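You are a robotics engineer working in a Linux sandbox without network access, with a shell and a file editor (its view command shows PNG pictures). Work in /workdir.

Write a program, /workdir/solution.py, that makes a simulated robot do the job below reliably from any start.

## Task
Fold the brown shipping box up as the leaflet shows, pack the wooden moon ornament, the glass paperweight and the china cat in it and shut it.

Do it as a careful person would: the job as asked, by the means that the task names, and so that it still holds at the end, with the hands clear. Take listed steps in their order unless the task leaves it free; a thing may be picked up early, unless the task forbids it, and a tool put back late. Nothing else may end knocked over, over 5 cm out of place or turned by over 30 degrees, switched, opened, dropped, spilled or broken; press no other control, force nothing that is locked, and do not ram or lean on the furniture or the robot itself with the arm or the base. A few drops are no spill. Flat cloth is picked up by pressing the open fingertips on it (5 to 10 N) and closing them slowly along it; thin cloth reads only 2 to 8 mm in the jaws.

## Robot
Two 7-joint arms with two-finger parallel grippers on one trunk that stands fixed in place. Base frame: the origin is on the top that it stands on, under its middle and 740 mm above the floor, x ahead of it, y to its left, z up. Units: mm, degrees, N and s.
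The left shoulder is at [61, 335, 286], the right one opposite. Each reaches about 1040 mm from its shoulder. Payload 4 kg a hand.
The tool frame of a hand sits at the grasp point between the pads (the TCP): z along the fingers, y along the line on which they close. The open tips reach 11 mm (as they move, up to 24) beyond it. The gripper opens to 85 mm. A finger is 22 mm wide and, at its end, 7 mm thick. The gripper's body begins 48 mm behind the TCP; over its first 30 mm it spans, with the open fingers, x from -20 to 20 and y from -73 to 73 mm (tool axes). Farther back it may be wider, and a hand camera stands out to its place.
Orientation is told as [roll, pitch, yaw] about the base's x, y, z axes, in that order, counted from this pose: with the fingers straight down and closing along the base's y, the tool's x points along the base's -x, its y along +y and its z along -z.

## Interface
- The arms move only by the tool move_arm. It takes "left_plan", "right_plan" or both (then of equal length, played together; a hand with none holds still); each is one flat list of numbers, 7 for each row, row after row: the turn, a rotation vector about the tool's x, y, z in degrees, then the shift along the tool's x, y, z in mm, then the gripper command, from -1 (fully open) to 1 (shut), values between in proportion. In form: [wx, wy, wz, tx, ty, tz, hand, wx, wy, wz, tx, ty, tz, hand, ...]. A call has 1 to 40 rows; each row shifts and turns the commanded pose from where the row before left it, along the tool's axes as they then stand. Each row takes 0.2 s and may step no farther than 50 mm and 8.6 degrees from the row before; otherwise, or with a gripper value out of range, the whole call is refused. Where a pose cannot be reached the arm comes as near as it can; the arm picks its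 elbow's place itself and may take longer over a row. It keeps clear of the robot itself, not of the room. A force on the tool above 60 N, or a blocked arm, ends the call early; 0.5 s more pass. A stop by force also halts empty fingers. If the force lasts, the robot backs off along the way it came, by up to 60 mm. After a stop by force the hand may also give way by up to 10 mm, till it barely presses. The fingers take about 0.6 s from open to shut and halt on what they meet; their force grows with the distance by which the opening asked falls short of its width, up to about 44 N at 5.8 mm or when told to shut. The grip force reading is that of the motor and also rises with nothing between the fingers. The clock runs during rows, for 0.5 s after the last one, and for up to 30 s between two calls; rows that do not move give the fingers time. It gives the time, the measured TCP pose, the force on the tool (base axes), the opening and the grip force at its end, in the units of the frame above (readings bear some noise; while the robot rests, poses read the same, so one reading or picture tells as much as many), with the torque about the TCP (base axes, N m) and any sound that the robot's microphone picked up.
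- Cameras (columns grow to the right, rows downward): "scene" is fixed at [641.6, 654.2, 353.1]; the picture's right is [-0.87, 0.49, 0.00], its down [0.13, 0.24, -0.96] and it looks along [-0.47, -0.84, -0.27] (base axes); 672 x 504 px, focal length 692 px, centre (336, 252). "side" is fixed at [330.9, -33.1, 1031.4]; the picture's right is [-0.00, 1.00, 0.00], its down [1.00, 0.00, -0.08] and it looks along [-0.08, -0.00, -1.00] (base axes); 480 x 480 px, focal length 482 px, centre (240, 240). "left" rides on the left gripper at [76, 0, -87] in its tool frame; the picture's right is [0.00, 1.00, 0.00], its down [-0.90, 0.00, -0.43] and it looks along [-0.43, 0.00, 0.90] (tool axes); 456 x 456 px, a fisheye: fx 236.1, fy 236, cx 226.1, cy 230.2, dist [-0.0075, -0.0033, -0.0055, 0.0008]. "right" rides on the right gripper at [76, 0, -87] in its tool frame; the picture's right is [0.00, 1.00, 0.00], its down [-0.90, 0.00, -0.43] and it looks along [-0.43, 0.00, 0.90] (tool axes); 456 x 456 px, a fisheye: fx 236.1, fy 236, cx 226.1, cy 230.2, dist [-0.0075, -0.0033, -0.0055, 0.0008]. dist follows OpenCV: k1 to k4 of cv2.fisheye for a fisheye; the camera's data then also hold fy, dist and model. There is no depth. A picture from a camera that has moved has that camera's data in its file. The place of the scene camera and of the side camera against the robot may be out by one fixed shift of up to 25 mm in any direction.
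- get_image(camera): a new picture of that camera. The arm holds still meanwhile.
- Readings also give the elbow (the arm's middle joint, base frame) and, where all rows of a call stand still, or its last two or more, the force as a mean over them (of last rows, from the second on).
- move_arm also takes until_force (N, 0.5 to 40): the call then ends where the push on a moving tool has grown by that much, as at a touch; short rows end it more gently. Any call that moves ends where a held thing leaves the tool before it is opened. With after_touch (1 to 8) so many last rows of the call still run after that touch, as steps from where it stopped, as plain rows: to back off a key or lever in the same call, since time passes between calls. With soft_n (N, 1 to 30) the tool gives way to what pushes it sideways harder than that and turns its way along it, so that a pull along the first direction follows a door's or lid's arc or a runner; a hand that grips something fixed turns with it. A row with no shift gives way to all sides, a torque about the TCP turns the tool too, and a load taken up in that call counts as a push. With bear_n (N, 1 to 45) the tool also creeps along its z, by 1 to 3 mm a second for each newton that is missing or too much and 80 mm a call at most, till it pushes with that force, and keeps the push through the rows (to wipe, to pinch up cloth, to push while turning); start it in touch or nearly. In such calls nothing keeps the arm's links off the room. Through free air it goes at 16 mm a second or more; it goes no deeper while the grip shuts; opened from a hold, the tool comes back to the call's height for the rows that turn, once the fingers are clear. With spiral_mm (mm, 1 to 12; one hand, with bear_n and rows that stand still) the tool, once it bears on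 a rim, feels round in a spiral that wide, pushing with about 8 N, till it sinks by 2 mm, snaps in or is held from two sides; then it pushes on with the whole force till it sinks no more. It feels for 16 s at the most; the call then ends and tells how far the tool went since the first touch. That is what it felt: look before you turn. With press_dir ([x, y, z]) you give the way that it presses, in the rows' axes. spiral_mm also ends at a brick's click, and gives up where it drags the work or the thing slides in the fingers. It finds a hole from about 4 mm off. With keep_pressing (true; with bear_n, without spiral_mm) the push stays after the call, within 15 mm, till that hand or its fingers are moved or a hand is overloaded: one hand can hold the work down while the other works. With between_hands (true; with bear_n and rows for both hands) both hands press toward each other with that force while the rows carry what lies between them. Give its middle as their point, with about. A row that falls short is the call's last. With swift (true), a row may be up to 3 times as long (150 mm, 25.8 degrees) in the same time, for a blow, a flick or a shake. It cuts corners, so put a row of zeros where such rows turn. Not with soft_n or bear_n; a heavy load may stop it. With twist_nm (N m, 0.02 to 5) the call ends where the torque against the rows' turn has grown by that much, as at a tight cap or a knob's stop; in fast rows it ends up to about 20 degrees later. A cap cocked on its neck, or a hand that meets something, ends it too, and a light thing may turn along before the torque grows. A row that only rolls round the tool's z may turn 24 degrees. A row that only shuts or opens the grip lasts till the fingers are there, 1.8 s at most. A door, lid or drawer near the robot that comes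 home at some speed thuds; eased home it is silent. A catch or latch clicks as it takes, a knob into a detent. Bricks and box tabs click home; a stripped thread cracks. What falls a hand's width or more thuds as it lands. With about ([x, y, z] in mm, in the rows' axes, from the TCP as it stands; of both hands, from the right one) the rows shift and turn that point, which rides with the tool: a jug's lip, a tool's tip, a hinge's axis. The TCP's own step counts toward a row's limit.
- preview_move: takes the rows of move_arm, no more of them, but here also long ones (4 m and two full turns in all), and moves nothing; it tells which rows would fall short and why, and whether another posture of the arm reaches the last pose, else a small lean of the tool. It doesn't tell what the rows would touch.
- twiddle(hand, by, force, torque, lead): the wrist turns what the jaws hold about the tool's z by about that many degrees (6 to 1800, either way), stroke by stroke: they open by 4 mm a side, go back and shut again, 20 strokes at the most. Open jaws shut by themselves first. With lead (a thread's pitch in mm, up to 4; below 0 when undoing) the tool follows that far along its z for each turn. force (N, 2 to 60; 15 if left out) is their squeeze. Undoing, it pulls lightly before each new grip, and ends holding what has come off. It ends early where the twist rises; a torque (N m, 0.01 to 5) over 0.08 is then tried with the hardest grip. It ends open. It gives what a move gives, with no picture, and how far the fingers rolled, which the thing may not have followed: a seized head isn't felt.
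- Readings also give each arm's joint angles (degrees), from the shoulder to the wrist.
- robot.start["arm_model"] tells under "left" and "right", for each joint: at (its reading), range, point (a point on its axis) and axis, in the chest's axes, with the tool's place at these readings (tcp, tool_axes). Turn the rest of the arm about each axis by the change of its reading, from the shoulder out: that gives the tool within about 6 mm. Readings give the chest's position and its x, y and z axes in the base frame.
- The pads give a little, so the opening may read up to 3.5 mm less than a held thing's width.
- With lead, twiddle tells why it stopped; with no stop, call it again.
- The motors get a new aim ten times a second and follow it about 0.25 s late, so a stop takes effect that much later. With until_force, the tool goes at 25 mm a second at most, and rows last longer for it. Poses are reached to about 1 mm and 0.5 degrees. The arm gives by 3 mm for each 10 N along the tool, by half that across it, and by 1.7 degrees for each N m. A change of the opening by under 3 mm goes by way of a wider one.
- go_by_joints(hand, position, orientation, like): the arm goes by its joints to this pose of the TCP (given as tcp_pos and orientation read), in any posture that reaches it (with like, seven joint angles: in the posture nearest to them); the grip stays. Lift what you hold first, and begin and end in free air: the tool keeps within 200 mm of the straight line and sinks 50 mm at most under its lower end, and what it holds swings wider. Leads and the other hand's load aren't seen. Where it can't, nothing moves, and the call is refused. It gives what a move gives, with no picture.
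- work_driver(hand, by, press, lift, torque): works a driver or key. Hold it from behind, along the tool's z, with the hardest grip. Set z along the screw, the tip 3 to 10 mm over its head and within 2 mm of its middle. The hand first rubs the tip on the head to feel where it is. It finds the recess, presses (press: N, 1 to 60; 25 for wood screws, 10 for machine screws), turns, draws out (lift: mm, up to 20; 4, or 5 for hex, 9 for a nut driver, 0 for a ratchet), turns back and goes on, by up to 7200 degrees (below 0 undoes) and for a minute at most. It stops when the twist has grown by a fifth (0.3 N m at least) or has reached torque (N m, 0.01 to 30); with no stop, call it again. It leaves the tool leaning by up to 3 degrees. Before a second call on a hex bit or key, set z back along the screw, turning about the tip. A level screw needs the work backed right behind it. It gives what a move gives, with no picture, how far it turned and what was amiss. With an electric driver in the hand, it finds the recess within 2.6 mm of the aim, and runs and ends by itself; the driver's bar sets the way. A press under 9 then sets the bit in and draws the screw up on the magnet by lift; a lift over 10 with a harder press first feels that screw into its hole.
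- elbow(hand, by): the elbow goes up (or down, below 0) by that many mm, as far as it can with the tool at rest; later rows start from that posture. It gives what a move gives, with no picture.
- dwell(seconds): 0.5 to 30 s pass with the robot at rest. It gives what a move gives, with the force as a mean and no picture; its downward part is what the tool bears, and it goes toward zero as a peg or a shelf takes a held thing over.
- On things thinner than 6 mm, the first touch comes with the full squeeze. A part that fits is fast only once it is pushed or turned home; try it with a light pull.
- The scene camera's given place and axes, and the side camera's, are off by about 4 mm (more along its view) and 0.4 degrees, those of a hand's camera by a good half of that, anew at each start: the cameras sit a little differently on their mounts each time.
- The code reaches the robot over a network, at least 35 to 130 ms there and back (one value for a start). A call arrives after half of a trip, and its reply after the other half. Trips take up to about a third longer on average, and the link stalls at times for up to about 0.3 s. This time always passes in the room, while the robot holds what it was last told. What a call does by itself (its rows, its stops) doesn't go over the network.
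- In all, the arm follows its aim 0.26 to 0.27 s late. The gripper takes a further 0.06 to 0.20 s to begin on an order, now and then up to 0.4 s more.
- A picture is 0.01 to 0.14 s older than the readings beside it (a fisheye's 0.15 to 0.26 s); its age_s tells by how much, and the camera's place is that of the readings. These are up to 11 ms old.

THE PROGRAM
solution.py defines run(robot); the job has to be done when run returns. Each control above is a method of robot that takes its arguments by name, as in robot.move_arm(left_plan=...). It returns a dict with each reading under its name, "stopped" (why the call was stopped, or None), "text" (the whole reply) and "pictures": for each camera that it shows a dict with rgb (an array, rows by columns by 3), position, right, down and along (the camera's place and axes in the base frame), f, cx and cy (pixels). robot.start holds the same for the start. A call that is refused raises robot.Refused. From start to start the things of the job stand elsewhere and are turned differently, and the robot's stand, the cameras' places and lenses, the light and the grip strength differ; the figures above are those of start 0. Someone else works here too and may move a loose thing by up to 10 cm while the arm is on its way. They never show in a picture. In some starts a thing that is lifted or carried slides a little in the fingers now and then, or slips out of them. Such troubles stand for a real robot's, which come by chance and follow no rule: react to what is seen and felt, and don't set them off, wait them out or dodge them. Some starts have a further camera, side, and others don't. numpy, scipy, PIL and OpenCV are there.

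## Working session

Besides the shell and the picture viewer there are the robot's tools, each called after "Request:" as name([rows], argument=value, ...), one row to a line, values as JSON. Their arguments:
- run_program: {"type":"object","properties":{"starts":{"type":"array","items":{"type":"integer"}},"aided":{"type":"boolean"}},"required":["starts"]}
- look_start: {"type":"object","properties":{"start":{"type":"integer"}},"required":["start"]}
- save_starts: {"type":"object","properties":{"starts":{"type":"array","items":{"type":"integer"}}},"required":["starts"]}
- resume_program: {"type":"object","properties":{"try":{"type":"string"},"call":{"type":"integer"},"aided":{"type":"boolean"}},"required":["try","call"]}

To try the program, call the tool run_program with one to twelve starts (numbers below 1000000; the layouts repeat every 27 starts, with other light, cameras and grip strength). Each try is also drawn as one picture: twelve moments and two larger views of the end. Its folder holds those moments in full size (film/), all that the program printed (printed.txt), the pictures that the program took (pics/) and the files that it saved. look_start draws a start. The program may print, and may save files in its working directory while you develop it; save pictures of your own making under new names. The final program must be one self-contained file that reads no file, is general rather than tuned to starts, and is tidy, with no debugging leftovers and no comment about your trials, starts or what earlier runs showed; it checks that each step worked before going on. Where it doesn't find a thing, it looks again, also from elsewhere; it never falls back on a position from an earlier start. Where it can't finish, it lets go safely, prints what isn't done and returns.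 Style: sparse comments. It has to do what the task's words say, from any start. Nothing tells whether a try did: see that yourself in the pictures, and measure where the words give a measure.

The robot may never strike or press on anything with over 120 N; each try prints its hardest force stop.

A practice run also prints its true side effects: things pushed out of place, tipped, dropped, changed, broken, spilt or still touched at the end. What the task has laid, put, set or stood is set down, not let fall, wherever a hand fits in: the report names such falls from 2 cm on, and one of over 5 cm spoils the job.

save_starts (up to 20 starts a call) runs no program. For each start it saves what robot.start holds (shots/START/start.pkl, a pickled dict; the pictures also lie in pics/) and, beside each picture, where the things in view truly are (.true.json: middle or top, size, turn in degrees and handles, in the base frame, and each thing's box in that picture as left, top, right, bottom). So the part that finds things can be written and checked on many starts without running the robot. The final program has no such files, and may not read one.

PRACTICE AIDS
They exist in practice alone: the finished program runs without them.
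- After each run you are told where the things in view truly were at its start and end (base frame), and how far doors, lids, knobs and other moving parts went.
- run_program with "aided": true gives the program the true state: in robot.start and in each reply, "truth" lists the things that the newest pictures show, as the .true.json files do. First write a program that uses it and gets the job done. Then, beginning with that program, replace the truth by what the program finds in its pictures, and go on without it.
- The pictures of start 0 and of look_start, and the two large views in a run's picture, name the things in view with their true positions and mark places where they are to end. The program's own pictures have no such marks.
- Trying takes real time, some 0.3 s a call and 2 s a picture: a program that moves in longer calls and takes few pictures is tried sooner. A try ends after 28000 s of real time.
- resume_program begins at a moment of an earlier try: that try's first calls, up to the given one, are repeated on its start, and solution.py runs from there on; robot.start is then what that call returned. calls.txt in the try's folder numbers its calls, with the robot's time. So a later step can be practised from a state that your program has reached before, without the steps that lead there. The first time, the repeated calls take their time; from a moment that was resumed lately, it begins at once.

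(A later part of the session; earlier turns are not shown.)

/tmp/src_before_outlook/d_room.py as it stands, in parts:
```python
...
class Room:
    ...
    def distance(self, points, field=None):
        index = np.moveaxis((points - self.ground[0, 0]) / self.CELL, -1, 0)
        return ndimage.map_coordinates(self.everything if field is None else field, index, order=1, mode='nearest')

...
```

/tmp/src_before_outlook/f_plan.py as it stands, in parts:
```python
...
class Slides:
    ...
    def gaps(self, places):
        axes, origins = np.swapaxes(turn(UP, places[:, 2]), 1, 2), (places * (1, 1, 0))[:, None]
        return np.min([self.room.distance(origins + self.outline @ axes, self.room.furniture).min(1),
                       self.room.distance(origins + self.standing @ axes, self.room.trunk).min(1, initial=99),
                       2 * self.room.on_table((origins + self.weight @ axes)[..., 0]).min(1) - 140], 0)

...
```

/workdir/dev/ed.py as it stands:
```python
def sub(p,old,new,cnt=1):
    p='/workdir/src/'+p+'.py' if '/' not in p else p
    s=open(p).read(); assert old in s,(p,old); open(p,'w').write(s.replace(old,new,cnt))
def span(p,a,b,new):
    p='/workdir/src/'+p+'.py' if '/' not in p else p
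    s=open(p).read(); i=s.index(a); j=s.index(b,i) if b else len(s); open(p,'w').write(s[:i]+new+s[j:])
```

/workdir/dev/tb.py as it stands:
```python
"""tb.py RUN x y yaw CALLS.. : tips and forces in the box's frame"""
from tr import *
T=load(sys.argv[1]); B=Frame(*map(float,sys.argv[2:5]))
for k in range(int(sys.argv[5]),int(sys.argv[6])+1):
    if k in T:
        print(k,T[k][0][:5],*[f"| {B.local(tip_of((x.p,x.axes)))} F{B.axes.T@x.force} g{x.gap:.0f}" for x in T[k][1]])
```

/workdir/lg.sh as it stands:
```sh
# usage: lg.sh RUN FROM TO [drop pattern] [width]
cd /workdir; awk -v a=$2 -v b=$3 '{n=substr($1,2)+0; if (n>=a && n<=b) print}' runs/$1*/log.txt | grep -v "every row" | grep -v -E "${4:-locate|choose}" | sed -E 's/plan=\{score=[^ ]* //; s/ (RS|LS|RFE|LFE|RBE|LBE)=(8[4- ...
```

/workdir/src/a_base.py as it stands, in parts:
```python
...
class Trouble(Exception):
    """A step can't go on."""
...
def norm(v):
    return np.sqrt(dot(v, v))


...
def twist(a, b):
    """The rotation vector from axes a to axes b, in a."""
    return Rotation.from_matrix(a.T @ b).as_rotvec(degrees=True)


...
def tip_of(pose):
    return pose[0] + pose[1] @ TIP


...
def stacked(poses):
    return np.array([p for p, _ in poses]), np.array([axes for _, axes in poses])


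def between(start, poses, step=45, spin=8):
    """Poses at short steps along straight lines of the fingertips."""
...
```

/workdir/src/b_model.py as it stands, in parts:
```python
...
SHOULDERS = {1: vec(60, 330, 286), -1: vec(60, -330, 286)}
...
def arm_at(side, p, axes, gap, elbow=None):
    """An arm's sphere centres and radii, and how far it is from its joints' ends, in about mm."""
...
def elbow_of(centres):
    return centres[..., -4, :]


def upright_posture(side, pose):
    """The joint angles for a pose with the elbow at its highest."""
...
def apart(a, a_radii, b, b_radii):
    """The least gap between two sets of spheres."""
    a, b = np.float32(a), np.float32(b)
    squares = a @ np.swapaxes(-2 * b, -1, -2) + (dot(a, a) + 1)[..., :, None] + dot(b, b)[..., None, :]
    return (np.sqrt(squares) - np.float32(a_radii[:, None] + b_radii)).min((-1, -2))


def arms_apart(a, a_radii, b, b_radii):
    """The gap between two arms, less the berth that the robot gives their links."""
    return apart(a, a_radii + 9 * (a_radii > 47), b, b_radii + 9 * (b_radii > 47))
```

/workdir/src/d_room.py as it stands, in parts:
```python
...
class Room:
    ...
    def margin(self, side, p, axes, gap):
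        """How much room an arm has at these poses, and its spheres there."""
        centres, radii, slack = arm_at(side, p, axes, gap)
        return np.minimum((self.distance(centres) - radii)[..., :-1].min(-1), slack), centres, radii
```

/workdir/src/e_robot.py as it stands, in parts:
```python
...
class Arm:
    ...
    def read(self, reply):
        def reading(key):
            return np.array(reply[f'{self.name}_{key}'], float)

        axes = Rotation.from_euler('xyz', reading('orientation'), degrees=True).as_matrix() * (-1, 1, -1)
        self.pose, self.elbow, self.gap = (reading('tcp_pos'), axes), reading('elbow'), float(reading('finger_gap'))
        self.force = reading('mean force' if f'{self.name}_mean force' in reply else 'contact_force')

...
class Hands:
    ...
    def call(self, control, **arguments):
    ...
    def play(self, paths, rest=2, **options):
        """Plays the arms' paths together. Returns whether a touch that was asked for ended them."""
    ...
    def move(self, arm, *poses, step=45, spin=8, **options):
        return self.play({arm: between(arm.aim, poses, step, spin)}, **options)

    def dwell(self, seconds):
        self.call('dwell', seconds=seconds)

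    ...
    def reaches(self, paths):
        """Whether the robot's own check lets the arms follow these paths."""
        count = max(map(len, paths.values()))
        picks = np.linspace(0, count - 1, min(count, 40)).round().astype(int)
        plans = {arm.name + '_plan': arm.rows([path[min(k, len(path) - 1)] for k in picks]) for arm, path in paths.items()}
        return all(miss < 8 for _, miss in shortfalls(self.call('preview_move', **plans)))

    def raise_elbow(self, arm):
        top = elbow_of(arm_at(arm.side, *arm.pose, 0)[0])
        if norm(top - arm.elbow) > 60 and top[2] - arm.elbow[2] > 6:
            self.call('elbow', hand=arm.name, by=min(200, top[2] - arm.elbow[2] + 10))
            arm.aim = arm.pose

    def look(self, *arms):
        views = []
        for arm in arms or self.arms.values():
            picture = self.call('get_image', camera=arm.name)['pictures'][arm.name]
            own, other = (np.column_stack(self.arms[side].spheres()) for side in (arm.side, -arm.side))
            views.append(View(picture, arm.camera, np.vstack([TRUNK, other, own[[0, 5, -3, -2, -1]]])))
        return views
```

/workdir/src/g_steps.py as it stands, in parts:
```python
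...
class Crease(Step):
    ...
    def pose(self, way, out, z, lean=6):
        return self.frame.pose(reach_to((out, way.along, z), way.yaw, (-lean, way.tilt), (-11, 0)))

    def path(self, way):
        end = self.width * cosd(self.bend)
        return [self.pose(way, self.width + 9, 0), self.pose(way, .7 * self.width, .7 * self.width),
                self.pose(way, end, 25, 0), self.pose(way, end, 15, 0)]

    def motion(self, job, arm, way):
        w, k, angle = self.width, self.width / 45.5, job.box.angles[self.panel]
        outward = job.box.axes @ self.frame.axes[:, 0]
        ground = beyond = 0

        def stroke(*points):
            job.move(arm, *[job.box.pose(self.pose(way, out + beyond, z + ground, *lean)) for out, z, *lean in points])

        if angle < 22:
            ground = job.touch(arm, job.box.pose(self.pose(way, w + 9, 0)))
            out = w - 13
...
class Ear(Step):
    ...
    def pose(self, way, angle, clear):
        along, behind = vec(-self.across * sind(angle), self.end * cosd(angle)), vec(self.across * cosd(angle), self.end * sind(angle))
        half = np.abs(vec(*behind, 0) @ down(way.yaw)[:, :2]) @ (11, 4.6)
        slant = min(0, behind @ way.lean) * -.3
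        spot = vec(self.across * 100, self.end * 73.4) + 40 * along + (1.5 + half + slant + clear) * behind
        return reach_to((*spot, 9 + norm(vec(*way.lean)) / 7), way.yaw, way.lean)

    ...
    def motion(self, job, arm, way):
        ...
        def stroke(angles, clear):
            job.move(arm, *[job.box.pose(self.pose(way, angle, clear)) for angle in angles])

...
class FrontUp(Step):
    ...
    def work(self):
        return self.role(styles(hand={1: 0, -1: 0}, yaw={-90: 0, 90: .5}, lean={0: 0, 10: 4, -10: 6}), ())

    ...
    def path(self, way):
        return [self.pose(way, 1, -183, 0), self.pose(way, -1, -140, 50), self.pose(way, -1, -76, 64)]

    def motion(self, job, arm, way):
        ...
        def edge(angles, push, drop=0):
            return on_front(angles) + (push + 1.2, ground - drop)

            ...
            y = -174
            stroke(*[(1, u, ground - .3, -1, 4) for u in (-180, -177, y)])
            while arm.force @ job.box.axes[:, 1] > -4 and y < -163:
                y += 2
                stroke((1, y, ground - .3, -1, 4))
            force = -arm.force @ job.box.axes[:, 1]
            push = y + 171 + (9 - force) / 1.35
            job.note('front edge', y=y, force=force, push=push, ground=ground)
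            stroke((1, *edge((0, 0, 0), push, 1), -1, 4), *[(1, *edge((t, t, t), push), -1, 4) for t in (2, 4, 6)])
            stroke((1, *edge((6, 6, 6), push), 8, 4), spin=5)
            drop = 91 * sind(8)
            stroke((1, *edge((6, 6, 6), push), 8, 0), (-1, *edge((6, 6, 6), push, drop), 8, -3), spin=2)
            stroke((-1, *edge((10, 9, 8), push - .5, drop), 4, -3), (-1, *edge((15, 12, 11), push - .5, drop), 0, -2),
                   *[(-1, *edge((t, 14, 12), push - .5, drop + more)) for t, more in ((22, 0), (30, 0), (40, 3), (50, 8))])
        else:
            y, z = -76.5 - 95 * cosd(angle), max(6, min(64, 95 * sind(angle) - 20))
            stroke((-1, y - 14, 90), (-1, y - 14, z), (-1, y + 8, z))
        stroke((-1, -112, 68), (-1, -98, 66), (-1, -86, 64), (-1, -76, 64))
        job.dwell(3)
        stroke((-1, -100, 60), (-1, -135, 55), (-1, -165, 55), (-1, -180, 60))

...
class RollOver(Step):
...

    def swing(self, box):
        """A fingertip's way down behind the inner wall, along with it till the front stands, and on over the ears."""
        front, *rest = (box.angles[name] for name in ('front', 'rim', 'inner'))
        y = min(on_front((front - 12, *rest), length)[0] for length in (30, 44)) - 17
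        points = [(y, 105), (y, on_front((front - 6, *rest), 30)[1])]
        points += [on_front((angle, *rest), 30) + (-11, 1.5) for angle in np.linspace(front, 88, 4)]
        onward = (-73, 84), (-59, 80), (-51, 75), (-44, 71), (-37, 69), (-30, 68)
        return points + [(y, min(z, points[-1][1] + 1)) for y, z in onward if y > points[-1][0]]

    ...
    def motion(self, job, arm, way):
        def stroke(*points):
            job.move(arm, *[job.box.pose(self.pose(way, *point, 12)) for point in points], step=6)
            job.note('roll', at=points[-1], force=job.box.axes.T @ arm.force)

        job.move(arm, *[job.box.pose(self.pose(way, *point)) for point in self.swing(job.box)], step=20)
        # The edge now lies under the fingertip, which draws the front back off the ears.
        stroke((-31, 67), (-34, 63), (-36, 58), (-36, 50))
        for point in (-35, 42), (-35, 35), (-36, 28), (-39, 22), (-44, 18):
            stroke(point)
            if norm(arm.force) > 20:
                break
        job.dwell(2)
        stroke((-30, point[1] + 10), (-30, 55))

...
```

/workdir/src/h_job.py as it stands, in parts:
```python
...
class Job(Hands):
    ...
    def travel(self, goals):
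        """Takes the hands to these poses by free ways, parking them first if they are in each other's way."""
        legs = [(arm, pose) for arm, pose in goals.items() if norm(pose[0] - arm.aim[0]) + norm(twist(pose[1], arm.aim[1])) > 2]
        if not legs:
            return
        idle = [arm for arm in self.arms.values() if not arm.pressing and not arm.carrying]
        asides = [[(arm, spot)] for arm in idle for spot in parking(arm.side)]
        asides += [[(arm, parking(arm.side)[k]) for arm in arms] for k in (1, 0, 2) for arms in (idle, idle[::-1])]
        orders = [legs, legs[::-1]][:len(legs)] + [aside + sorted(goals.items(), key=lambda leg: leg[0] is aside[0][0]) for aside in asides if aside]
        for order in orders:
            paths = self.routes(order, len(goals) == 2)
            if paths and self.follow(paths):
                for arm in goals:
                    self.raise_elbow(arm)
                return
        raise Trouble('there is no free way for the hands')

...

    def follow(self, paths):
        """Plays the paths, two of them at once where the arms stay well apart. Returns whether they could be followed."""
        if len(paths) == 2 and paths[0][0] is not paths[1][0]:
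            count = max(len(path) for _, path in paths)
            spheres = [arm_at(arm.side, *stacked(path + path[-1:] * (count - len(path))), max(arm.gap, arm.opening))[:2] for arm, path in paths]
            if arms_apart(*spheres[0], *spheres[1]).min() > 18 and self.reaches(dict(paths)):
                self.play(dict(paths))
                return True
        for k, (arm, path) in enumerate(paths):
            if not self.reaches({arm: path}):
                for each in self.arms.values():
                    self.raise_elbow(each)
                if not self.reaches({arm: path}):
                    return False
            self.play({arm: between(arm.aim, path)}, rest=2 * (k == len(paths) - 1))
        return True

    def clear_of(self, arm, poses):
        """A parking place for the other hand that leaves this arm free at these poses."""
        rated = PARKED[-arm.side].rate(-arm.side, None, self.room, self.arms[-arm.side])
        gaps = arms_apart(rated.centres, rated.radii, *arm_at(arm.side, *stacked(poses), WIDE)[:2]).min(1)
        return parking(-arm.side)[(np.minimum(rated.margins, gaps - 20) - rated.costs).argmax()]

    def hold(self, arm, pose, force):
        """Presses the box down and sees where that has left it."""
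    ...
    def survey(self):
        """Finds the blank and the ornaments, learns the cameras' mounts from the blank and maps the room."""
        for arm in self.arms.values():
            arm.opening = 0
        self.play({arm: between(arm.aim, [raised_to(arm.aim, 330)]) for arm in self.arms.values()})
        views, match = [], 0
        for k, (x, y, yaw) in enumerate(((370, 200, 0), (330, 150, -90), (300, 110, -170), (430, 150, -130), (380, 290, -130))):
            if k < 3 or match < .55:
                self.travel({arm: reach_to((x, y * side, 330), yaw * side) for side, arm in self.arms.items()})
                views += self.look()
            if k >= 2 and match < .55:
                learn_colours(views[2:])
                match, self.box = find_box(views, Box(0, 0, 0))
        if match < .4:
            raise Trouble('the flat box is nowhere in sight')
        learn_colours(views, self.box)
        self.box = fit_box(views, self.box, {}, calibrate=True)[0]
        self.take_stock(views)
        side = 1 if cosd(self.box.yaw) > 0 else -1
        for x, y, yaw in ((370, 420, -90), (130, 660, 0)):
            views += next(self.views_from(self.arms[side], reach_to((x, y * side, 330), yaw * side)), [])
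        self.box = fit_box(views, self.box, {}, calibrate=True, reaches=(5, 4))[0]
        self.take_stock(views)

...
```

```bash
cd /workdir/dev; cat > e.py <<'E'
from ed import *
# posture
sub('e_robot', """        self.force = reading(""", """        self.joints = reading('joint angles')
        self.force = reading(""")
span('e_robot', "    def raise_elbow(self, arm):", "    def look(", '''    def raise_elbow(self, arm):
        """The elbow swings aside as the arm travels, but the plans count on it being at its highest."""
        p, axes = arm.aim
        if not arm.pressing and tip_of(arm.aim)[2] > 55 and (
                norm(elbow_of(arm_at(arm.side, p, axes, 0)[0]) - arm.elbow) > 22 or abs(arm.joints[2]) > 15):
            with suppress(Trouble):
                self.call('go_by_joints', hand=arm.name, position=p.tolist(), like=upright_posture(arm.side, arm.aim).tolist(),
                          orientation=Rotation.from_matrix(axes * (-1, 1, -1)).as_euler('xyz', degrees=True).tolist())
            if norm(arm.lag) + norm(twist(arm.pose[1], axes)) > 6:
                arm.aim = arm.pose

''')
span('h_job', "    def follow(self, paths):", "    def clear_of(", '''    def follow(self, paths):
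        """Plays the paths, two of them at once where the arms stay well apart. Returns whether they could be followed."""
        if len(paths) == 2 and paths[0][0] is not paths[1][0]:
            count = max(len(path) for _, path in paths)
            spheres = [arm_at(arm.side, *stacked(path + path[-1:] * (count - len(path))), max(arm.gap, arm.opening))[:2] for arm, path in paths]
            if arms_apart(*spheres[0], *spheres[1]).min() > 18:
                self.walk(dict(paths))
        return all(self.walk({arm: path}) for arm, path in paths)

    def walk(self, paths):
        """Uses the paths up in stretches, which are short where an elbow is near a wall. Returns whether they were in reach."""
        while paths := {arm: path for arm, path in paths.items() if path}:
            elbows = np.vstack([elbow_of(arm_at(arm.side, *stacked(path[:14]), 0)[0]) for arm, path in paths.items()])
            count = int(np.clip((self.room.from_things(elbows).min() - 54) / 4, 4, 14))
            stretches = {arm: between(arm.aim, path[:count]) for arm, path in paths.items()}
            if not self.reaches(stretches):
                return False
            self.play(stretches, rest=1)
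            for arm, path in paths.items():
                del path[:count]
                self.raise_elbow(arm)
        return True

''')
sub('h_job', """        if not legs:
            return
""", """        for arm in self.arms.values():
            self.raise_elbow(arm)
        if not legs:
            return
""")
sub('h_job', """                for arm in goals:
                    self.raise_elbow(arm)
                return
""", """                return
""")
span('d_room', "        return np.minimum((self.distance(centres) - radii)[..., :-1]", None, '''        gaps = self.distance(centres) - radii
        gaps[..., -4] -= norm((elbow_of(centres) - SHOULDERS[side])[..., :2]) / 10
        return np.minimum(gaps[..., :-1].min(-1), slack), centres, radii
''')

# the front
sub('g_steps', "lean={0: 0, 10: 4, -10: 6})", "lean={0: 0, 10: 4})")
sub('g_steps', """            stroke((1, *edge((0, 0, 0), push, 1), -1, 4)""", """            if abs(ground) > 2.5 or force < 2.5:
                raise Trouble('the finger missed the edge')
            stroke((1, *edge((0, 0, 0), push, 1), -1, 4)""")
sub('g_steps', """        stroke((-1, -112, 68), (-1, -98, 66), (-1, -86, 64), (-1, -76, 64))
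        job.dwell(3)
        stroke((-1, -100, 60), (-1, -135, 55), (-1, -165, 55), (-1, -180, 60))""",
"""        stroke((-1, -112, 68), (-1, -100, 50), (-1, -90, 38), (-1, -84, 35), (-1, -79.5, 34))
        job.dwell(3)
        stroke((-1, -90, 35), (-1, -110, 42), (-1, -135, 50), (-1, -165, 55), (-1, -180, 60))""")
sub('g_steps', "self.pose(way, -1, -140, 50), self.pose(way, -1, -76, 64)]", "self.pose(way, -1, -140, 50), self.pose(way, -1, -80, 34)]")
span('g_steps', "    def swing(self, box):", "    def motion(self, job, arm, way):\n        def stroke(*points):\n            job.move(arm, *[job.box.pose(self.pose(way, *point, 12))", '''    def path(self, way):
        return [self.pose(way, -172, 40), self.pose(way, -91, 40), self.pose(way, -80, 84), self.pose(way, -30, 68),
                self.pose(way, -28, 35, 12), self.pose(way, -46, 15, 12)]

''')
sub('g_steps', """        job.move(arm, *[job.box.pose(self.pose(way, *point)) for point in self.swing(job.box)], step=20)
""", """        swing = (-172, 40), (-91, 40), (-89, 60), (-87, 82), (-73, 84), (-59, 80), (-51, 75), (-44, 71), (-37, 69), (-30, 68)
        job.move(arm, *[job.box.pose(self.pose(way, *point)) for point in swing], step=20)
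""")
E
python3 e.py; cd ..; sh lg.sh 070_start74 0 120 "choose" 200 | head -30; sh lg.sh 070_start55 0 9999 "choose" 200 | grep -B8 -A12 "felt nothing"
```

```text
#19 34s survey box=[56 164 183.5] front=595 things=([93 -241 26],[224 -216 4],[2 -202 58]) true=((94,-236,14),(225,-214,16),(1,-201,14)) TRUE [57 163 -176.0]
#19 34s options step=right side up least=0 now=0 best=() 
#19 34s plan step=left side up margin=15.4 side=-1 work={along=0 yaw=0 tilt=0} help={spot=(26,45) yaw=0 lean=(20,0)}} 
#24 68s locate box=[57 162 183.6] share=0.99 TRUE [57 163 -176.0]
#30 73s locate box=[58 162 183.5] share=0.96 TRUE [57 163 -176.0]
#34 80s edge beyond=-4.8 give=14.1 ground=0.08 force=19.2 
#37 89s STOP stopped in row 7 (left hand): the force on the tool passed its limit at 60 N (the readings are from after the stop); the commanded pose is now the measured one
#37 89s PRINT While left side up: stopped in row 7 (left hand): the force on the tool passed its limit at 60 N (the readings are from after the stop); the commanded pose is now the measured one.
#42 93s locate box=[45 161 186.1] share=0.65 TRUE [44 162 -174.0 LS=72 LFE=-6 LBE=-7]
#42 93s locate box=[44 161 186.1 LS=70 LFE=-29 LBE=-30] share=0.68 TRUE [44 162 -174.0 LS=72 LFE=-6 LBE=-7]
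#42 93s FAILED left side up [44 161 186.1 LS=70 LFE=-29 LBE=-30] TRUE [44 162 -174.0 LS=72 LFE=-6 LBE=-7]
#42 93s options step=right side up least=0 now=0 best=() 
#42 93s plan step=left side up margin=20.0 side=-1 work={along=0 yaw=0 tilt=-12} help={spot=(60,-45) yaw=0 lean=(14,14)}} 
#48 105s locate box=[44 161 185.9 LS=71 LFE=-29 LBE=-30] share=0.82 TRUE [44 162 -174.0 LS=72 LFE=-6 LBE=-7]
#54 110s locate box=[45 161 185.9 LS=71 LFE=-29 LBE=-30] share=0.83 TRUE [44 162 -174.0 LS=72 LFE=-6 LBE=-7]
#64 130s locate box=[44 161 185.9 LFE=-26 LBE=-27] share=0.97 TRUE [44 162 -174.0 LFE=-25 LBE=-25]
#64 130s locate box=[44 161 185.9 LFE=-27 LBE=-27] share=0.97 TRUE [44 162 -174.0 LFE=-25 LBE=-25]
#64 130s DONE left side up [44 161 185.9 LFE=-27 LBE=-27] TRUE [44 162 -174.0 LFE=-25 LBE=-25]
#64 130s options step=right side up least=0 now=40 best=(((140,0,85),0)) 
#71 159s locate box=[45 161 185.9 LFE=-25 LBE=-25] share=0.94 TRUE [44 162 -174.0 LFE=-25 LBE=-25]
#72 159s slide place=(140,0,85) stop=(140,0,85) margin=11.5 side=-1 work={spot=(-98,0) turn=180 lean=0} help={spot=0}} 
#80 176s locate box=[141 1 85.3 LFE=-25 LBE=-24] share=0.99 TRUE [140 2 85.0 LFE=-25 LBE=-25]
#80 176s plan step=right side up margin=19.9 side=1 work={along=0 yaw=0 tilt=-12} help={spot=(-60,-45) yaw=270 lean=(-0,-20)}} 
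#84 183s locate box=[142 1 85.4 LFE=-26 LBE=-23] share=0.95 TRUE [140 2 85.0 LFE=-25 LBE=-25]
#90 189s locate box=[141 0 85.3 LFE=-28 LBE=-23] share=0.90 TRUE [140 2 85.0 LFE=-25 LBE=-25]
#93 195s edge beyond=-1.1 give=11.9 ground=0.81 force=24.6 
#103 215s locate box=[138 -6 89.6 RFE=-36 LFE=-27 RBE=-32 LBE=-23] share=0.94 TRUE [136 -6 89.0 RFE=-36 LFE=-25 RBE=-36 LBE=-25]
#103 215s locate box=[138 -6 89.6 RFE=-36 LFE=-27 RBE=-32 LBE=-23] share=0.94 TRUE [136 -6 89.0 RFE=-36 LFE=-25 RBE=-36 LBE=-25]
#103 215s DONE right side up [138 -6 89.6 RFE=-36 LFE=-27 RBE=-32 LBE=-23] TRUE [136 -6 89.0 RFE=-36 LFE=-25 RBE=-36 LBE=-25]
#103 215s options step=right front ear in least=0 now=0 best=() 
#304 531s rim z=49.3 force=(-4,1,24) clicks=2 TRUE [285 -9 -169.0 RBE=83 FW=91 WT=94 IW=85]
#309 536s locate box=[284 -9 -168.4 RS=94 RBE=75 FW=92 WT=88 IW=90] share=0.93 TRUE [285 -10 -169.0 RBE=83 FW=89 WT=94 IW=85]
#309 536s locate box=[284 -9 -168.5 RS=94 RBE=76 FW=92 WT=88 IW=90] share=0.94 TRUE [285 -10 -169.0 RBE=83 FW=89 WT=94 IW=85]
#309 536s DONE locking the front [284 -9 -168.5 RS=94 RBE=76 FW=89 WT=89 IW=90] TRUE [285 -10 -169.0 RBE=83 FW=89 WT=94 IW=85]
#309 536s options step=right wing least=0 now=0 best=() 
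#309 536s plan step=flap margin=19.8 side=-1 work={along=40 yaw=0 tilt=0} help={spot=(-0,140) yaw=180 lean=(14,-14)}} 
#314 544s locate box=[282 -9 -168.2 RS=94 RBE=76 FW=91 WT=89 IW=90] share=0.98 TRUE [285 -10 -169.0 RBE=83 FW=89 WT=94 IW=85]
#320 550s locate box=[283 -9 -168.4 RS=94 RBE=76 FW=91 WT=89 IW=90] share=0.89 TRUE [285 -11 -169.0 RBE=83 FW=89 WT=94 IW=85]
#322 554s PRINT While flap: the hand felt nothing where it should have.
#327 559s locate box=[284 -9 -168.5 RBE=76 FW=93 WT=89 IW=90] share=0.98 TRUE [285 -11 -169.0 RBE=83 FW=89 WT=94 IW=85]
#327 559s locate box=[284 -9 -168.6 RBE=76 FW=93 WT=89 IW=90] share=0.96 TRUE [285 -11 -169.0 RBE=83 FW=89 WT=94 IW=85]
#327 559s FAILED flap [284 -9 -168.6 RBE=76 FW=93 WT=89 IW=90] TRUE [285 -11 -169.0 RBE=83 FW=89 WT=94 IW=85]
#327 559s options step=right wing least=0 now=0 best=() 
#327 559s plan step=flap margin=19.8 side=-1 work={along=0 yaw=0 tilt=12} help={spot=(-0,140) yaw=180 lean=(14,-14)}} 
#331 566s locate box=[285 -9 -168.7 RBE=76 FW=93 WT=89 IW=90] share=0.95 TRUE [285 -11 -169.0 RBE=83 FW=89 WT=94 IW=85]
#337 572s locate box=[286 -10 -169.0 LS=94 RBE=76 FW=93 WT=89 IW=90] share=0.88 TRUE [286 -12 -169.0 RBE=83 FW=89 WT=94 IW=85]
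#340 578s edge beyond=-0.70 give=12.3 ground=1.0 force=29.2 
#350 598s locate box=[285 -10 -168.6 RBE=76 FW=93 WT=89 IW=90 FL=101] share=0.96 TRUE [286 -12 -169.0 RBE=83 FW=89 WT=94 IW=85 FL=102]
#350 598s locate box=[285 -10 -168.6 RBE=76 FW=93 WT=89 IW=90 FL=101] share=0.96 TRUE [286 -12 -169.0 RBE=83 FW=89 WT=94 IW=85 FL=102]
#350 598s DONE flap [285 -10 -168.6 RBE=76 FW=93 WT=89 IW=90 FL=101] TRUE [286 -12 -169.0 RBE=83 FW=89 WT=94 IW=85 FL=102]
#350 598s options step=right wing least=0 now=0 best=() 
```

```bash
cd /workdir/dev; python3 tb.py 070_start74 57 163 -176 24 40; echo; python3 tb.py 070_start55 285 -11 -169 314 324; cd ..; sh lg.sh 070_start62 0 9999 "choose|locate" 220 | grep -B4 -A4 "out of reach" | head -30
```

```text
26 move_ | [26. 47. 15.] F[-0.  0. -1.] g0 | [-165.   -3.  108.] F[-0. -1. -1.] g0
27 move_ | [26. 46.  7.] F[1. 0. 1.] g0 | [-165.   -3.  108.] F[-1.  0.  0.] g0
28 move_ | [26. 46.  6.] F[ 2. -1. 44.] g0 | [-165.   -3.  108.] F[ 1. -1. -1.] g0
31 move_ | [26. 46.  6.] F[ 2. -2. 43.] g0 | [-165.    5.   10.] F[ 1.  0. -0.] g0
32 move_ | [26. 46.  6.] F[ 2. -1. 43.] g0 | [-165.    3.    1.] F[-0. -1.  0.] g0
33 move_ | [26. 46.  6.] F[ 2. -1. 44.] g0 | [-155.    1.    1.] F[-15.  -2.   3.] g0
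34 move_ | [29. 47.  6.] F[ 5. -1. 39.] g0 | [-152.    1.    2.] F[-19.  -4.   1.] g0
35 move_ | [30. 47.  6.] F[ 5. -1. 41.] g0 | [-140.    1.   33.] F[-10.  -0.   3.] g0
36 move_ | [30. 47.  6.] F[ 6. -0. 41.] g0 | [-107.    2.   28.] F[-5.  1. -1.] g0
37 move_ | [31. 47.  6.] F[ 0. -0.  2.] g0 | [-77.  -0.  27.] F[0. 0. 4.] g0
38 move_ | [31. 47.  7.] F[-0.  1.  1.] g0 | [-78.  -1. 109.] F[-0.  0.  0.] g0
39 move_ | [32. 46. 46.] F[-0.  0. -0.] g0 | [-78.  -1. 109.] F[ 0. -1. -0.] g0
40 move_ | [ 31.  46. 111.] F[ 0. -1.  0.] g0 | [-78.  -1. 109.] F[ 1. -0.  1.] g0

316 move_ | [  0. 137.  15.] F[-0.  0.  0.] g0 | [-42. 320. 111.] F[-1. -0. -0.] g0
317 move_ | [  1. 137.   7.] F[ 0. -1.  1.] g0 | [-42. 320. 111.] F[0. 0. 1.] g0
318 move_ | [  1. 138.   5.] F[  4. -14.  39.] g0 | [-42. 320. 111.] F[-0.  0.  0.] g0
321 move_ | [  1. 138.   5.] F[  3. -14.  42.] g0 | [-41. 321.  12.] F[ 0.  1. -0.] g0
322 move_ | [  1. 138.   5.] F[  2. -15.  41.] g0 | [-41. 321.  -5.] F[0. 0. 2.] g0
323 move_ | [  1. 139.   5.] F[  3. -15.  42.] g0 | [-42. 321. 111.] F[ 0. -0.  1.] g0
324 move_ | [  0. 137.  23.] F[-0. -0.  0.] g0 | [-42. 321. 111.] F[-0.  1.  0.] g0
#414 803s preview_move left(row 18: the arm would meet the other arm; short by 33.0 mm and 6.0 degrees; other)
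#417 808s preview_move left(row 18: the arm would meet the other arm; short by 44.0 mm and 8.0 degrees; other)
#430 825s move_arm left(row 1: the arm would meet the other arm; short by 9.0 mm and 0.0 degrees)
#431 825s move_arm left(row 1: the arm would meet the other arm; short by 40.0 mm and 0.0 degrees)
#431 825s PRINT While flap: a pose was out of reach.
#436 830s FAILED flap [411 -214 89.8 RFE=98 LFE=102 LBE=82 FW=85 WT=87 IW=90] TRUE [410 -213 90.0 FW=89 WT=82 IW=97]
#436 830s options step=right wing least=0 now=0 best=() 
#436 830s plan step=right wing margin=20.0 side=1 work={along=0 yaw=180 tilt=0} help={spot=(-45,162) yaw=0 lean=(-14,-14)}} 
#439 840s elbow right
```

```bash
cd /workdir; for r in 070_start74 070_start55 069_start75 070_start73; do echo $r; grep -E "tuck|shut|END|lid|choose" runs/$r/log.txt | tail -28 | sed -E 's/ (RS|LS|RFE|LFE|RBE|LBE|FW|WT|IW)=[0-9]+//g' | cut -c1-170; done
```

```text
070_start74
#576 1123s tuck at=(44,27,92,15,-17,3) forces=((8,0,1),(-8,0,-0)) TRUE [222 -126 131.0 BW=46 LID=25 FL=96 RW=90 LW=91]
#577 1124s tuck at=(44,27,92,17,-17,14) forces=((7,0,0),(-7,-0,0)) TRUE [223 -125 131.0 BW=45 LID=27 FL=96 RW=92 LW=93]
#578 1126s tuck at=(44,27,93,17,-17,14) forces=((7,1,1),(-7,-1,-0)) TRUE [223 -125 131.0 BW=45 LID=26 FL=96 RW=92 LW=92]
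#579 1127s tuck at=(44,27,93,17,-17,14) forces=((7,1,0),(-7,-1,-0)) TRUE [223 -126 131.0 BW=45 LID=26 FL=96 RW=92 LW=92]
#580 1131s tuck at=(90,48,93,17,-0,14) forces=((6,0,2),(-6,-1,-0)) TRUE [228 -125 130.0 BW=45 LID=50 FL=96 RW=91 LW=91]
#581 1132s tuck at=(90,54,93,17,0,14) forces=((6,-0,2),(-7,-1,0)) TRUE [227 -125 130.0 BW=45 LID=56 FL=96 RW=91 LW=92]
#582 1134s tuck at=(90,60,93,17,0,14) forces=((6,-1,2),(-6,0,0)) TRUE [227 -126 129.0 BW=45 LID=61 FL=96 RW=93 LW=91]
#583 1135s tuck at=(90,66,93,17,0,14) forces=((6,-1,2),(-6,-0,0)) TRUE [227 -126 129.0 BW=45 LID=67 FL=96 RW=93 LW=91]
#584 1136s tuck at=(90,74,93,17,0,14) forces=((6,0,1),(-6,-1,0)) TRUE [226 -126 129.0 BW=45 LID=74 FL=96 RW=94 LW=91]
#585 1138s tuck at=(90,74,115,17,0,14) forces=((0,0,0),(-0,0,0)) TRUE [226 -126 129.0 BW=45 LID=74 FL=96 RW=89 LW=88]
#589 1141s choose scores=(0,-6408,-47579,-49650) 
#589 1141s DONE tucking the wings in [230 -124 128.9 BW=83 LID=77 FL=97 RW=88 LW=88] TRUE [226 -126 129.0 BW=45 LID=74 FL=96 RW=89 LW=88]
#589 1141s options step=shutting the lid least=0 now=0 best=() 
#589 1141s plan step=shutting the lid plan={score=18.1 margin=20.0 side=1 work={x=0 yaw=180 tilt=0} help={spot=0}} 
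#598 1155s shut at=(-76,82) force=(0,0,-0) TRUE [226 -126 129.0 BW=90 LID=74 FL=96 RW=89 LW=88]
#599 1156s shut at=(-56,78) force=(0,-1,1) TRUE [222 -129 129.0 BW=90 LID=74 FL=96 RW=88 LW=88]
#600 1158s shut at=(-53,70) force=(1,-3,4) TRUE [221 -130 129.0 BW=90 LID=77 FL=100 RW=88 LW=88]
#601 1159s shut at=(-53,61) force=(0,-2,4) TRUE [221 -131 129.0 BW=90 LID=85 FL=100 RW=88 LW=88]
#602 1161s shut at=(-60,85) force=(0,-0,0) TRUE [220 -131 129.0 BW=90 LID=85 FL=100 RW=88 LW=88]
#603 1162s shut at=(-45,85) force=(0,0,-0) TRUE [220 -131 129.0 BW=90 LID=85 FL=100 RW=88 LW=88]
#604 1164s shut at=(-45,60) force=(-0,-1,2) TRUE [220 -131 129.0 BW=90 LID=87 FL=100 RW=88 LW=88]
#605 1165s shut at=(-45,52) force=(-0,-0,2) TRUE [220 -131 129.0 BW=90 LID=89 FL=100 RW=88 LW=88]
#606 1167s shut at=(-45,47) force=(1,0,4) TRUE [220 -131 129.0 BW=90 LID=90 FL=100 RW=88 LW=88]
#607 1168s shut at=(-45,43) force=(0,0,4) TRUE [220 -131 129.0 BW=90 LID=92 FL=100 RW=88 LW=88]
#612 1175s choose scores=(0,-5382,-9493,-5415) 
#612 1175s DONE shutting the lid [222 -131 128.7 BW=89 LID=91 FL=98 RW=88 LW=85] TRUE [220 -131 129.0 BW=90 LID=92 FL=100 RW=88 LW=88]
#612 1175s PRINT The box is folded, packed and shut.
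#616 1183s END TRUE [220 -131 129.0 BW=90 LID=92 FL=100 RW=88 LW=88] cpu 285
070_start55
#532 941s tuck at=(47,26,92,15,-19,3) forces=((5,-0,-0),(-6,1,1)) TRUE [254 -158 -15.0 BW=46 LID=26 FL=96 RW=91 LW=90]
#533 942s tuck at=(47,26,92,17,-19,14) forces=((5,-0,0),(-5,-0,1)) TRUE [255 -158 -15.0 BW=48 LID=25 FL=96 RW=93 LW=90]
#534 944s tuck at=(47,26,93,17,-19,14) forces=((5,1,1),(-5,-0,0)) TRUE [255 -158 -15.0 BW=48 LID=25 FL=96 RW=93 LW=90]
#535 945s tuck at=(47,26,93,17,-19,14) forces=((6,1,0),(-5,-0,0)) TRUE [255 -158 -15.0 BW=48 LID=25 FL=96 RW=93 LW=90]
#536 949s tuck at=(90,48,93,17,-0,14) forces=((5,-0,1),(-4,-0,0)) TRUE [253 -160 -15.0 BW=48 LID=45 FL=96 RW=95 LW=88]
#537 950s tuck at=(90,54,93,17,0,14) forces=((5,1,1),(-4,0,1)) TRUE [253 -159 -15.0 BW=48 LID=51 FL=96 RW=96 LW=88]
#538 952s tuck at=(90,60,93,17,0,14) forces=((5,1,-0),(-5,0,2)) TRUE [253 -160 -15.0 BW=48 LID=56 FL=96 RW=96 LW=88]
#539 953s tuck at=(90,66,93,17,0,14) forces=((5,-0,1),(-4,0,1)) TRUE [253 -159 -15.0 BW=48 LID=62 FL=96 RW=97 LW=89]
#540 954s tuck at=(90,74,93,17,0,14) forces=((4,1,1),(-4,-1,1)) TRUE [253 -159 -15.0 BW=48 LID=70 FL=96 RW=97 LW=88]
#541 956s tuck at=(90,74,115,17,0,14) forces=((-0,-0,0),(0,0,-0)) TRUE [251 -159 -15.0 BW=48 LID=70 FL=96 RW=88 LW=88]
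#545 959s choose scores=(0,-1479,-34640,-34533) 
#545 959s DONE tucking the wings in [249 -162 -14.7 BW=87 LID=74 FL=97 RW=88 LW=88] TRUE [251 -159 -15.0 BW=48 LID=70 FL=96 RW=88 LW=88]
#545 959s options step=shutting the lid least=0 now=0 best=() 
#545 959s plan step=shutting the lid plan={score=17.2 margin=20.0 side=1 work={x=-25 yaw=0 tilt=0} help={spot=1}} 
#553 971s shut at=(-76,82) force=(0,-0,3) TRUE [251 -159 -15.0 BW=90 LID=72 FL=96 RW=88 LW=88]
#554 972s shut at=(-56,78) force=(-0,-0,0) TRUE [252 -157 -15.0 BW=90 LID=72 FL=96 RW=88 LW=88]
#555 974s shut at=(-53,70) force=(-0,-1,3) TRUE [252 -156 -15.0 BW=88 LID=78 FL=97 RW=88 LW=88]
#556 975s shut at=(-53,61) force=(0,-2,3) TRUE [252 -156 -15.0 BW=87 LID=84 FL=98 RW=88 LW=88]
#557 977s shut at=(-60,85) force=(0,-0,-0) TRUE [253 -155 -16.0 BW=86 LID=84 FL=98 RW=88 LW=88]
#558 978s shut at=(-45,85) force=(0,0,0) TRUE [253 -155 -16.0 BW=86 LID=84 FL=98 RW=88 LW=88]
#559 980s shut at=(-45,60) force=(-0,-1,1) TRUE [253 -155 -16.0 BW=89 LID=86 FL=98 RW=88 LW=88]
#560 981s shut at=(-45,52) force=(0,-1,1) TRUE [253 -155 -16.0 BW=90 LID=88 FL=98 RW=88 LW=88]
#561 982s shut at=(-45,47) force=(-0,-1,3) TRUE [253 -155 -16.0 BW=90 LID=90 FL=98 RW=88 LW=88]
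#562 984s shut at=(-45,43) force=(0,-0,3) TRUE [253 -155 -16.0 BW=90 LID=92 FL=98 RW=88 LW=88]
#567 991s choose scores=(0,-2902,-7070,-2948) 
#567 991s DONE shutting the lid [253 -153 -15.7 BW=94 LID=91 FL=98 RW=85 LW=88] TRUE [253 -155 -16.0 BW=90 LID=92 FL=98 RW=88 LW=88]
#567 991s PRINT The box is folded, packed and shut.
#569 997s END TRUE [253 -155 -16.0 BW=90 LID=92 FL=98 RW=88 LW=88] cpu 231
069_start75
#459 795s tuck at=(46,27,92,15,-19,3) forces=((9,-0,0),(-9,0,1)) TRUE [254 -5 10.0 BW=48 LID=26 FL=96 RW=92 LW=91]
#460 796s tuck at=(46,27,92,17,-19,14) forces=((7,-0,0),(-7,0,1)) TRUE [255 -6 10.0 BW=49 LID=26 FL=96 RW=95 LW=93]
#461 798s tuck at=(46,27,93,17,-19,14) forces=((7,0,0),(-7,-0,1)) TRUE [255 -6 10.0 BW=49 LID=26 FL=96 RW=95 LW=92]
#462 799s tuck at=(46,27,94,17,-19,14) forces=((6,0,-0),(-6,-0,1)) TRUE [255 -6 10.0 BW=49 LID=26 FL=96 RW=94 LW=90]
#463 803s tuck at=(90,48,94,17,-0,14) forces=((6,0,-0),(-6,0,1)) TRUE [255 -10 10.0 BW=49 LID=46 FL=96 RW=94 LW=90]
#464 804s tuck at=(90,54,94,17,0,14) forces=((6,-0,0),(-7,-0,1)) TRUE [255 -10 10.0 BW=49 LID=53 FL=96 RW=94 LW=89]
#465 805s tuck at=(90,60,94,17,0,14) forces=((6,-0,1),(-6,0,1)) TRUE [255 -10 10.0 BW=49 LID=58 FL=96 RW=94 LW=90]
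#466 807s tuck at=(90,66,94,17,0,14) forces=((6,-1,1),(-5,-0,1)) TRUE [255 -10 10.0 BW=49 LID=64 FL=96 RW=96 LW=91]
#467 808s tuck at=(90,74,94,17,0,14) forces=((6,0,0),(-5,-1,1)) TRUE [255 -10 10.0 BW=49 LID=73 FL=96 RW=96 LW=90]
#468 810s tuck at=(90,74,115,17,0,14) forces=((-0,-0,0),(-1,0,0)) TRUE [253 -10 10.0 BW=49 LID=73 FL=96 RW=87 LW=87]
#472 812s choose scores=(0,-33834) 
#472 812s DONE tucking the wings in [252 -13 370.1 BW=86 LID=77 FL=98 RW=88 LW=88] TRUE [253 -10 10.0 BW=49 LID=73 FL=96 RW=87 LW=87]
#472 812s options step=shutting the lid least=0 now=0 best=() 
#472 812s plan step=shutting the lid plan={score=17.9 margin=20.0 side=-1 work={x=0 yaw=0 tilt=0} help={spot=0}} 
#479 823s shut at=(-76,82) force=(-0,0,-0) TRUE [253 -10 10.0 BW=49 LID=73 FL=96 RW=87 LW=87]
#480 824s shut at=(-56,78) force=(-0,-1,1) TRUE [253 -6 9.0 BW=49 LID=73 FL=96 RW=87 LW=87]
#481 826s shut at=(-53,70) force=(-0,-1,3) TRUE [252 -3 9.0 BW=49 LID=76 FL=97 RW=87 LW=87]
#482 827s shut at=(-53,61) force=(0,-2,3) TRUE [252 -2 9.0 BW=49 LID=82 FL=98 RW=87 LW=87]
#483 829s shut at=(-60,85) force=(-0,0,0) TRUE [252 -1 9.0 BW=49 LID=82 FL=98 RW=87 LW=87]
#484 830s shut at=(-45,85) force=(0,0,-0) TRUE [252 -1 9.0 BW=49 LID=82 FL=98 RW=87 LW=87]
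#485 832s shut at=(-45,60) force=(0,-0,1) TRUE [252 -1 9.0 BW=49 LID=84 FL=98 RW=88 LW=87]
#486 833s shut at=(-45,52) force=(1,0,1) TRUE [252 -1 9.0 BW=49 LID=87 FL=98 RW=88 LW=88]
#487 834s shut at=(-45,47) force=(-0,0,0) TRUE [252 -1 9.0 BW=49 LID=89 FL=98 RW=88 LW=88]
#488 836s shut at=(-45,43) force=(-2,-1,4) TRUE [252 -1 9.0 BW=49 LID=90 FL=98 RW=88 LW=88]
#493 842s choose scores=(0,-11204) 
#493 842s DONE shutting the lid [254 -0 369.4 BW=92 LID=86 FL=98 RW=84 LW=88] TRUE [252 -1 9.0 BW=49 LID=91 FL=98 RW=88 LW=88]
#493 842s PRINT The box is folded, packed and shut.
#495 848s END TRUE [252 -1 9.0 BW=90 LID=91 FL=98 RW=88 LW=88] cpu 162
070_start73
#548 1010s plan step=tucking the wings in plan={score=4.8 margin=13.2 side=1 work={across=1 yaw=180 tilt=-16} help={across=-1 yaw=0 tilt=16}} 
#554 1022s tuck at=(47,26,139,-1,-20,3) forces=((-0,-0,-0),(0,-0,-1)) TRUE [360 166 77.0 BW=48 LID=26 FL=96 RW=40 LW=46]
#555 1025s tuck at=(47,26,92,15,-20,3) forces=((6,-0,-0),(-7,0,1)) TRUE [362 171 80.0 BW=46 LID=28 FL=96 RW=93 LW=83]
#556 1026s tuck at=(47,26,92,17,-20,14) forces=((6,0,1),(-5,0,-1)) TRUE [364 173 80.0 BW=46 LID=28 FL=96 RW=98 LW=77]
#557 1028s tuck at=(47,26,92,17,-20,14) forces=((6,0,1),(-6,-0,-1)) TRUE [364 173 80.0 BW=46 LID=28 FL=96 RW=98 LW=77]
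#558 1029s tuck at=(47,26,92,17,-20,14) forces=((6,0,1),(-6,-0,-1)) TRUE [364 173 80.0 BW=46 LID=28 FL=96 RW=99 LW=77]
#559 1034s PRINT While tucking the wings in: stopped in row 16 (left hand): the arm was blocked (upper arm on something outside); the commanded pose is now the measured o
#562 1035s choose scores=(0,-8861,-61776,-63478) 
#562 1035s DONE tucking the wings in [377 167 83.0 BW=79 LID=52 FL=94 RW=88 LW=88] TRUE [370 167 83.0 BW=46 LID=43 FL=96 RW=94 LW=50]
#562 1035s options step=shutting the lid least=0 now=0 best=() 
#562 1035s plan step=shutting the lid plan={score=18.0 margin=20.0 side=1 work={x=0 yaw=180 tilt=0} help={spot=0}} 
#566 1046s PRINT Before shutting the lid: the box is not where it was.
#570 1051s options step=shutting the lid least=0 now=0 best=() 
#570 1051s plan step=shutting the lid plan={score=17.8 margin=20.0 side=1 work={x=0 yaw=0 tilt=0} help={spot=0}} 
#577 1066s shut at=(-76,82) force=(1,0,-0) TRUE [396 147 81.0 BW=45 LID=25 FL=96 RW=60 LW=47]
#578 1068s shut at=(-56,78) force=(0,0,0) TRUE [396 147 81.0 BW=45 LID=25 FL=96 RW=60 LW=47]
#579 1070s shut at=(-53,70) force=(0,-0,-0) TRUE [396 147 81.0 BW=45 LID=25 FL=96 RW=60 LW=47]
#580 1071s shut at=(-53,61) force=(-0,-0,-0) TRUE [396 147 81.0 BW=45 LID=25 FL=96 RW=60 LW=47]
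#581 1073s shut at=(-60,85) force=(-0,0,0) TRUE [396 147 81.0 BW=45 LID=25 FL=96 RW=60 LW=47]
#582 1074s shut at=(-45,85) force=(-0,-0,-0) TRUE [396 147 81.0 BW=45 LID=25 FL=96 RW=60 LW=47]
#583 1076s shut at=(-45,60) force=(0,0,-0) TRUE [396 147 81.0 BW=45 LID=25 FL=96 RW=60 LW=47]
#584 1077s shut at=(-45,52) force=(-0,0,-0) TRUE [396 147 81.0 BW=45 LID=25 FL=96 RW=60 LW=47]
#585 1078s shut at=(-45,47) force=(0,0,0) TRUE [396 147 81.0 BW=45 LID=25 FL=96 RW=60 LW=47]
#586 1079s shut at=(-45,43) force=(-0,-0,-0) TRUE [396 147 81.0 BW=45 LID=25 FL=96 RW=60 LW=47]
#591 1086s choose scores=(-1818,0,-2955,-542) 
#591 1086s DONE shutting the lid [403 150 80.7 BW=88 LID=87 FL=98 RW=88 LW=88] TRUE [396 147 81.0 BW=45 LID=25 FL=96 RW=60 LW=47]
#591 1086s PRINT The box is folded, packed and shut.
#593 1098s END TRUE [396 147 81.0 BW=45 LID=25 FL=96 RW=60 LW=47] cpu 286
```

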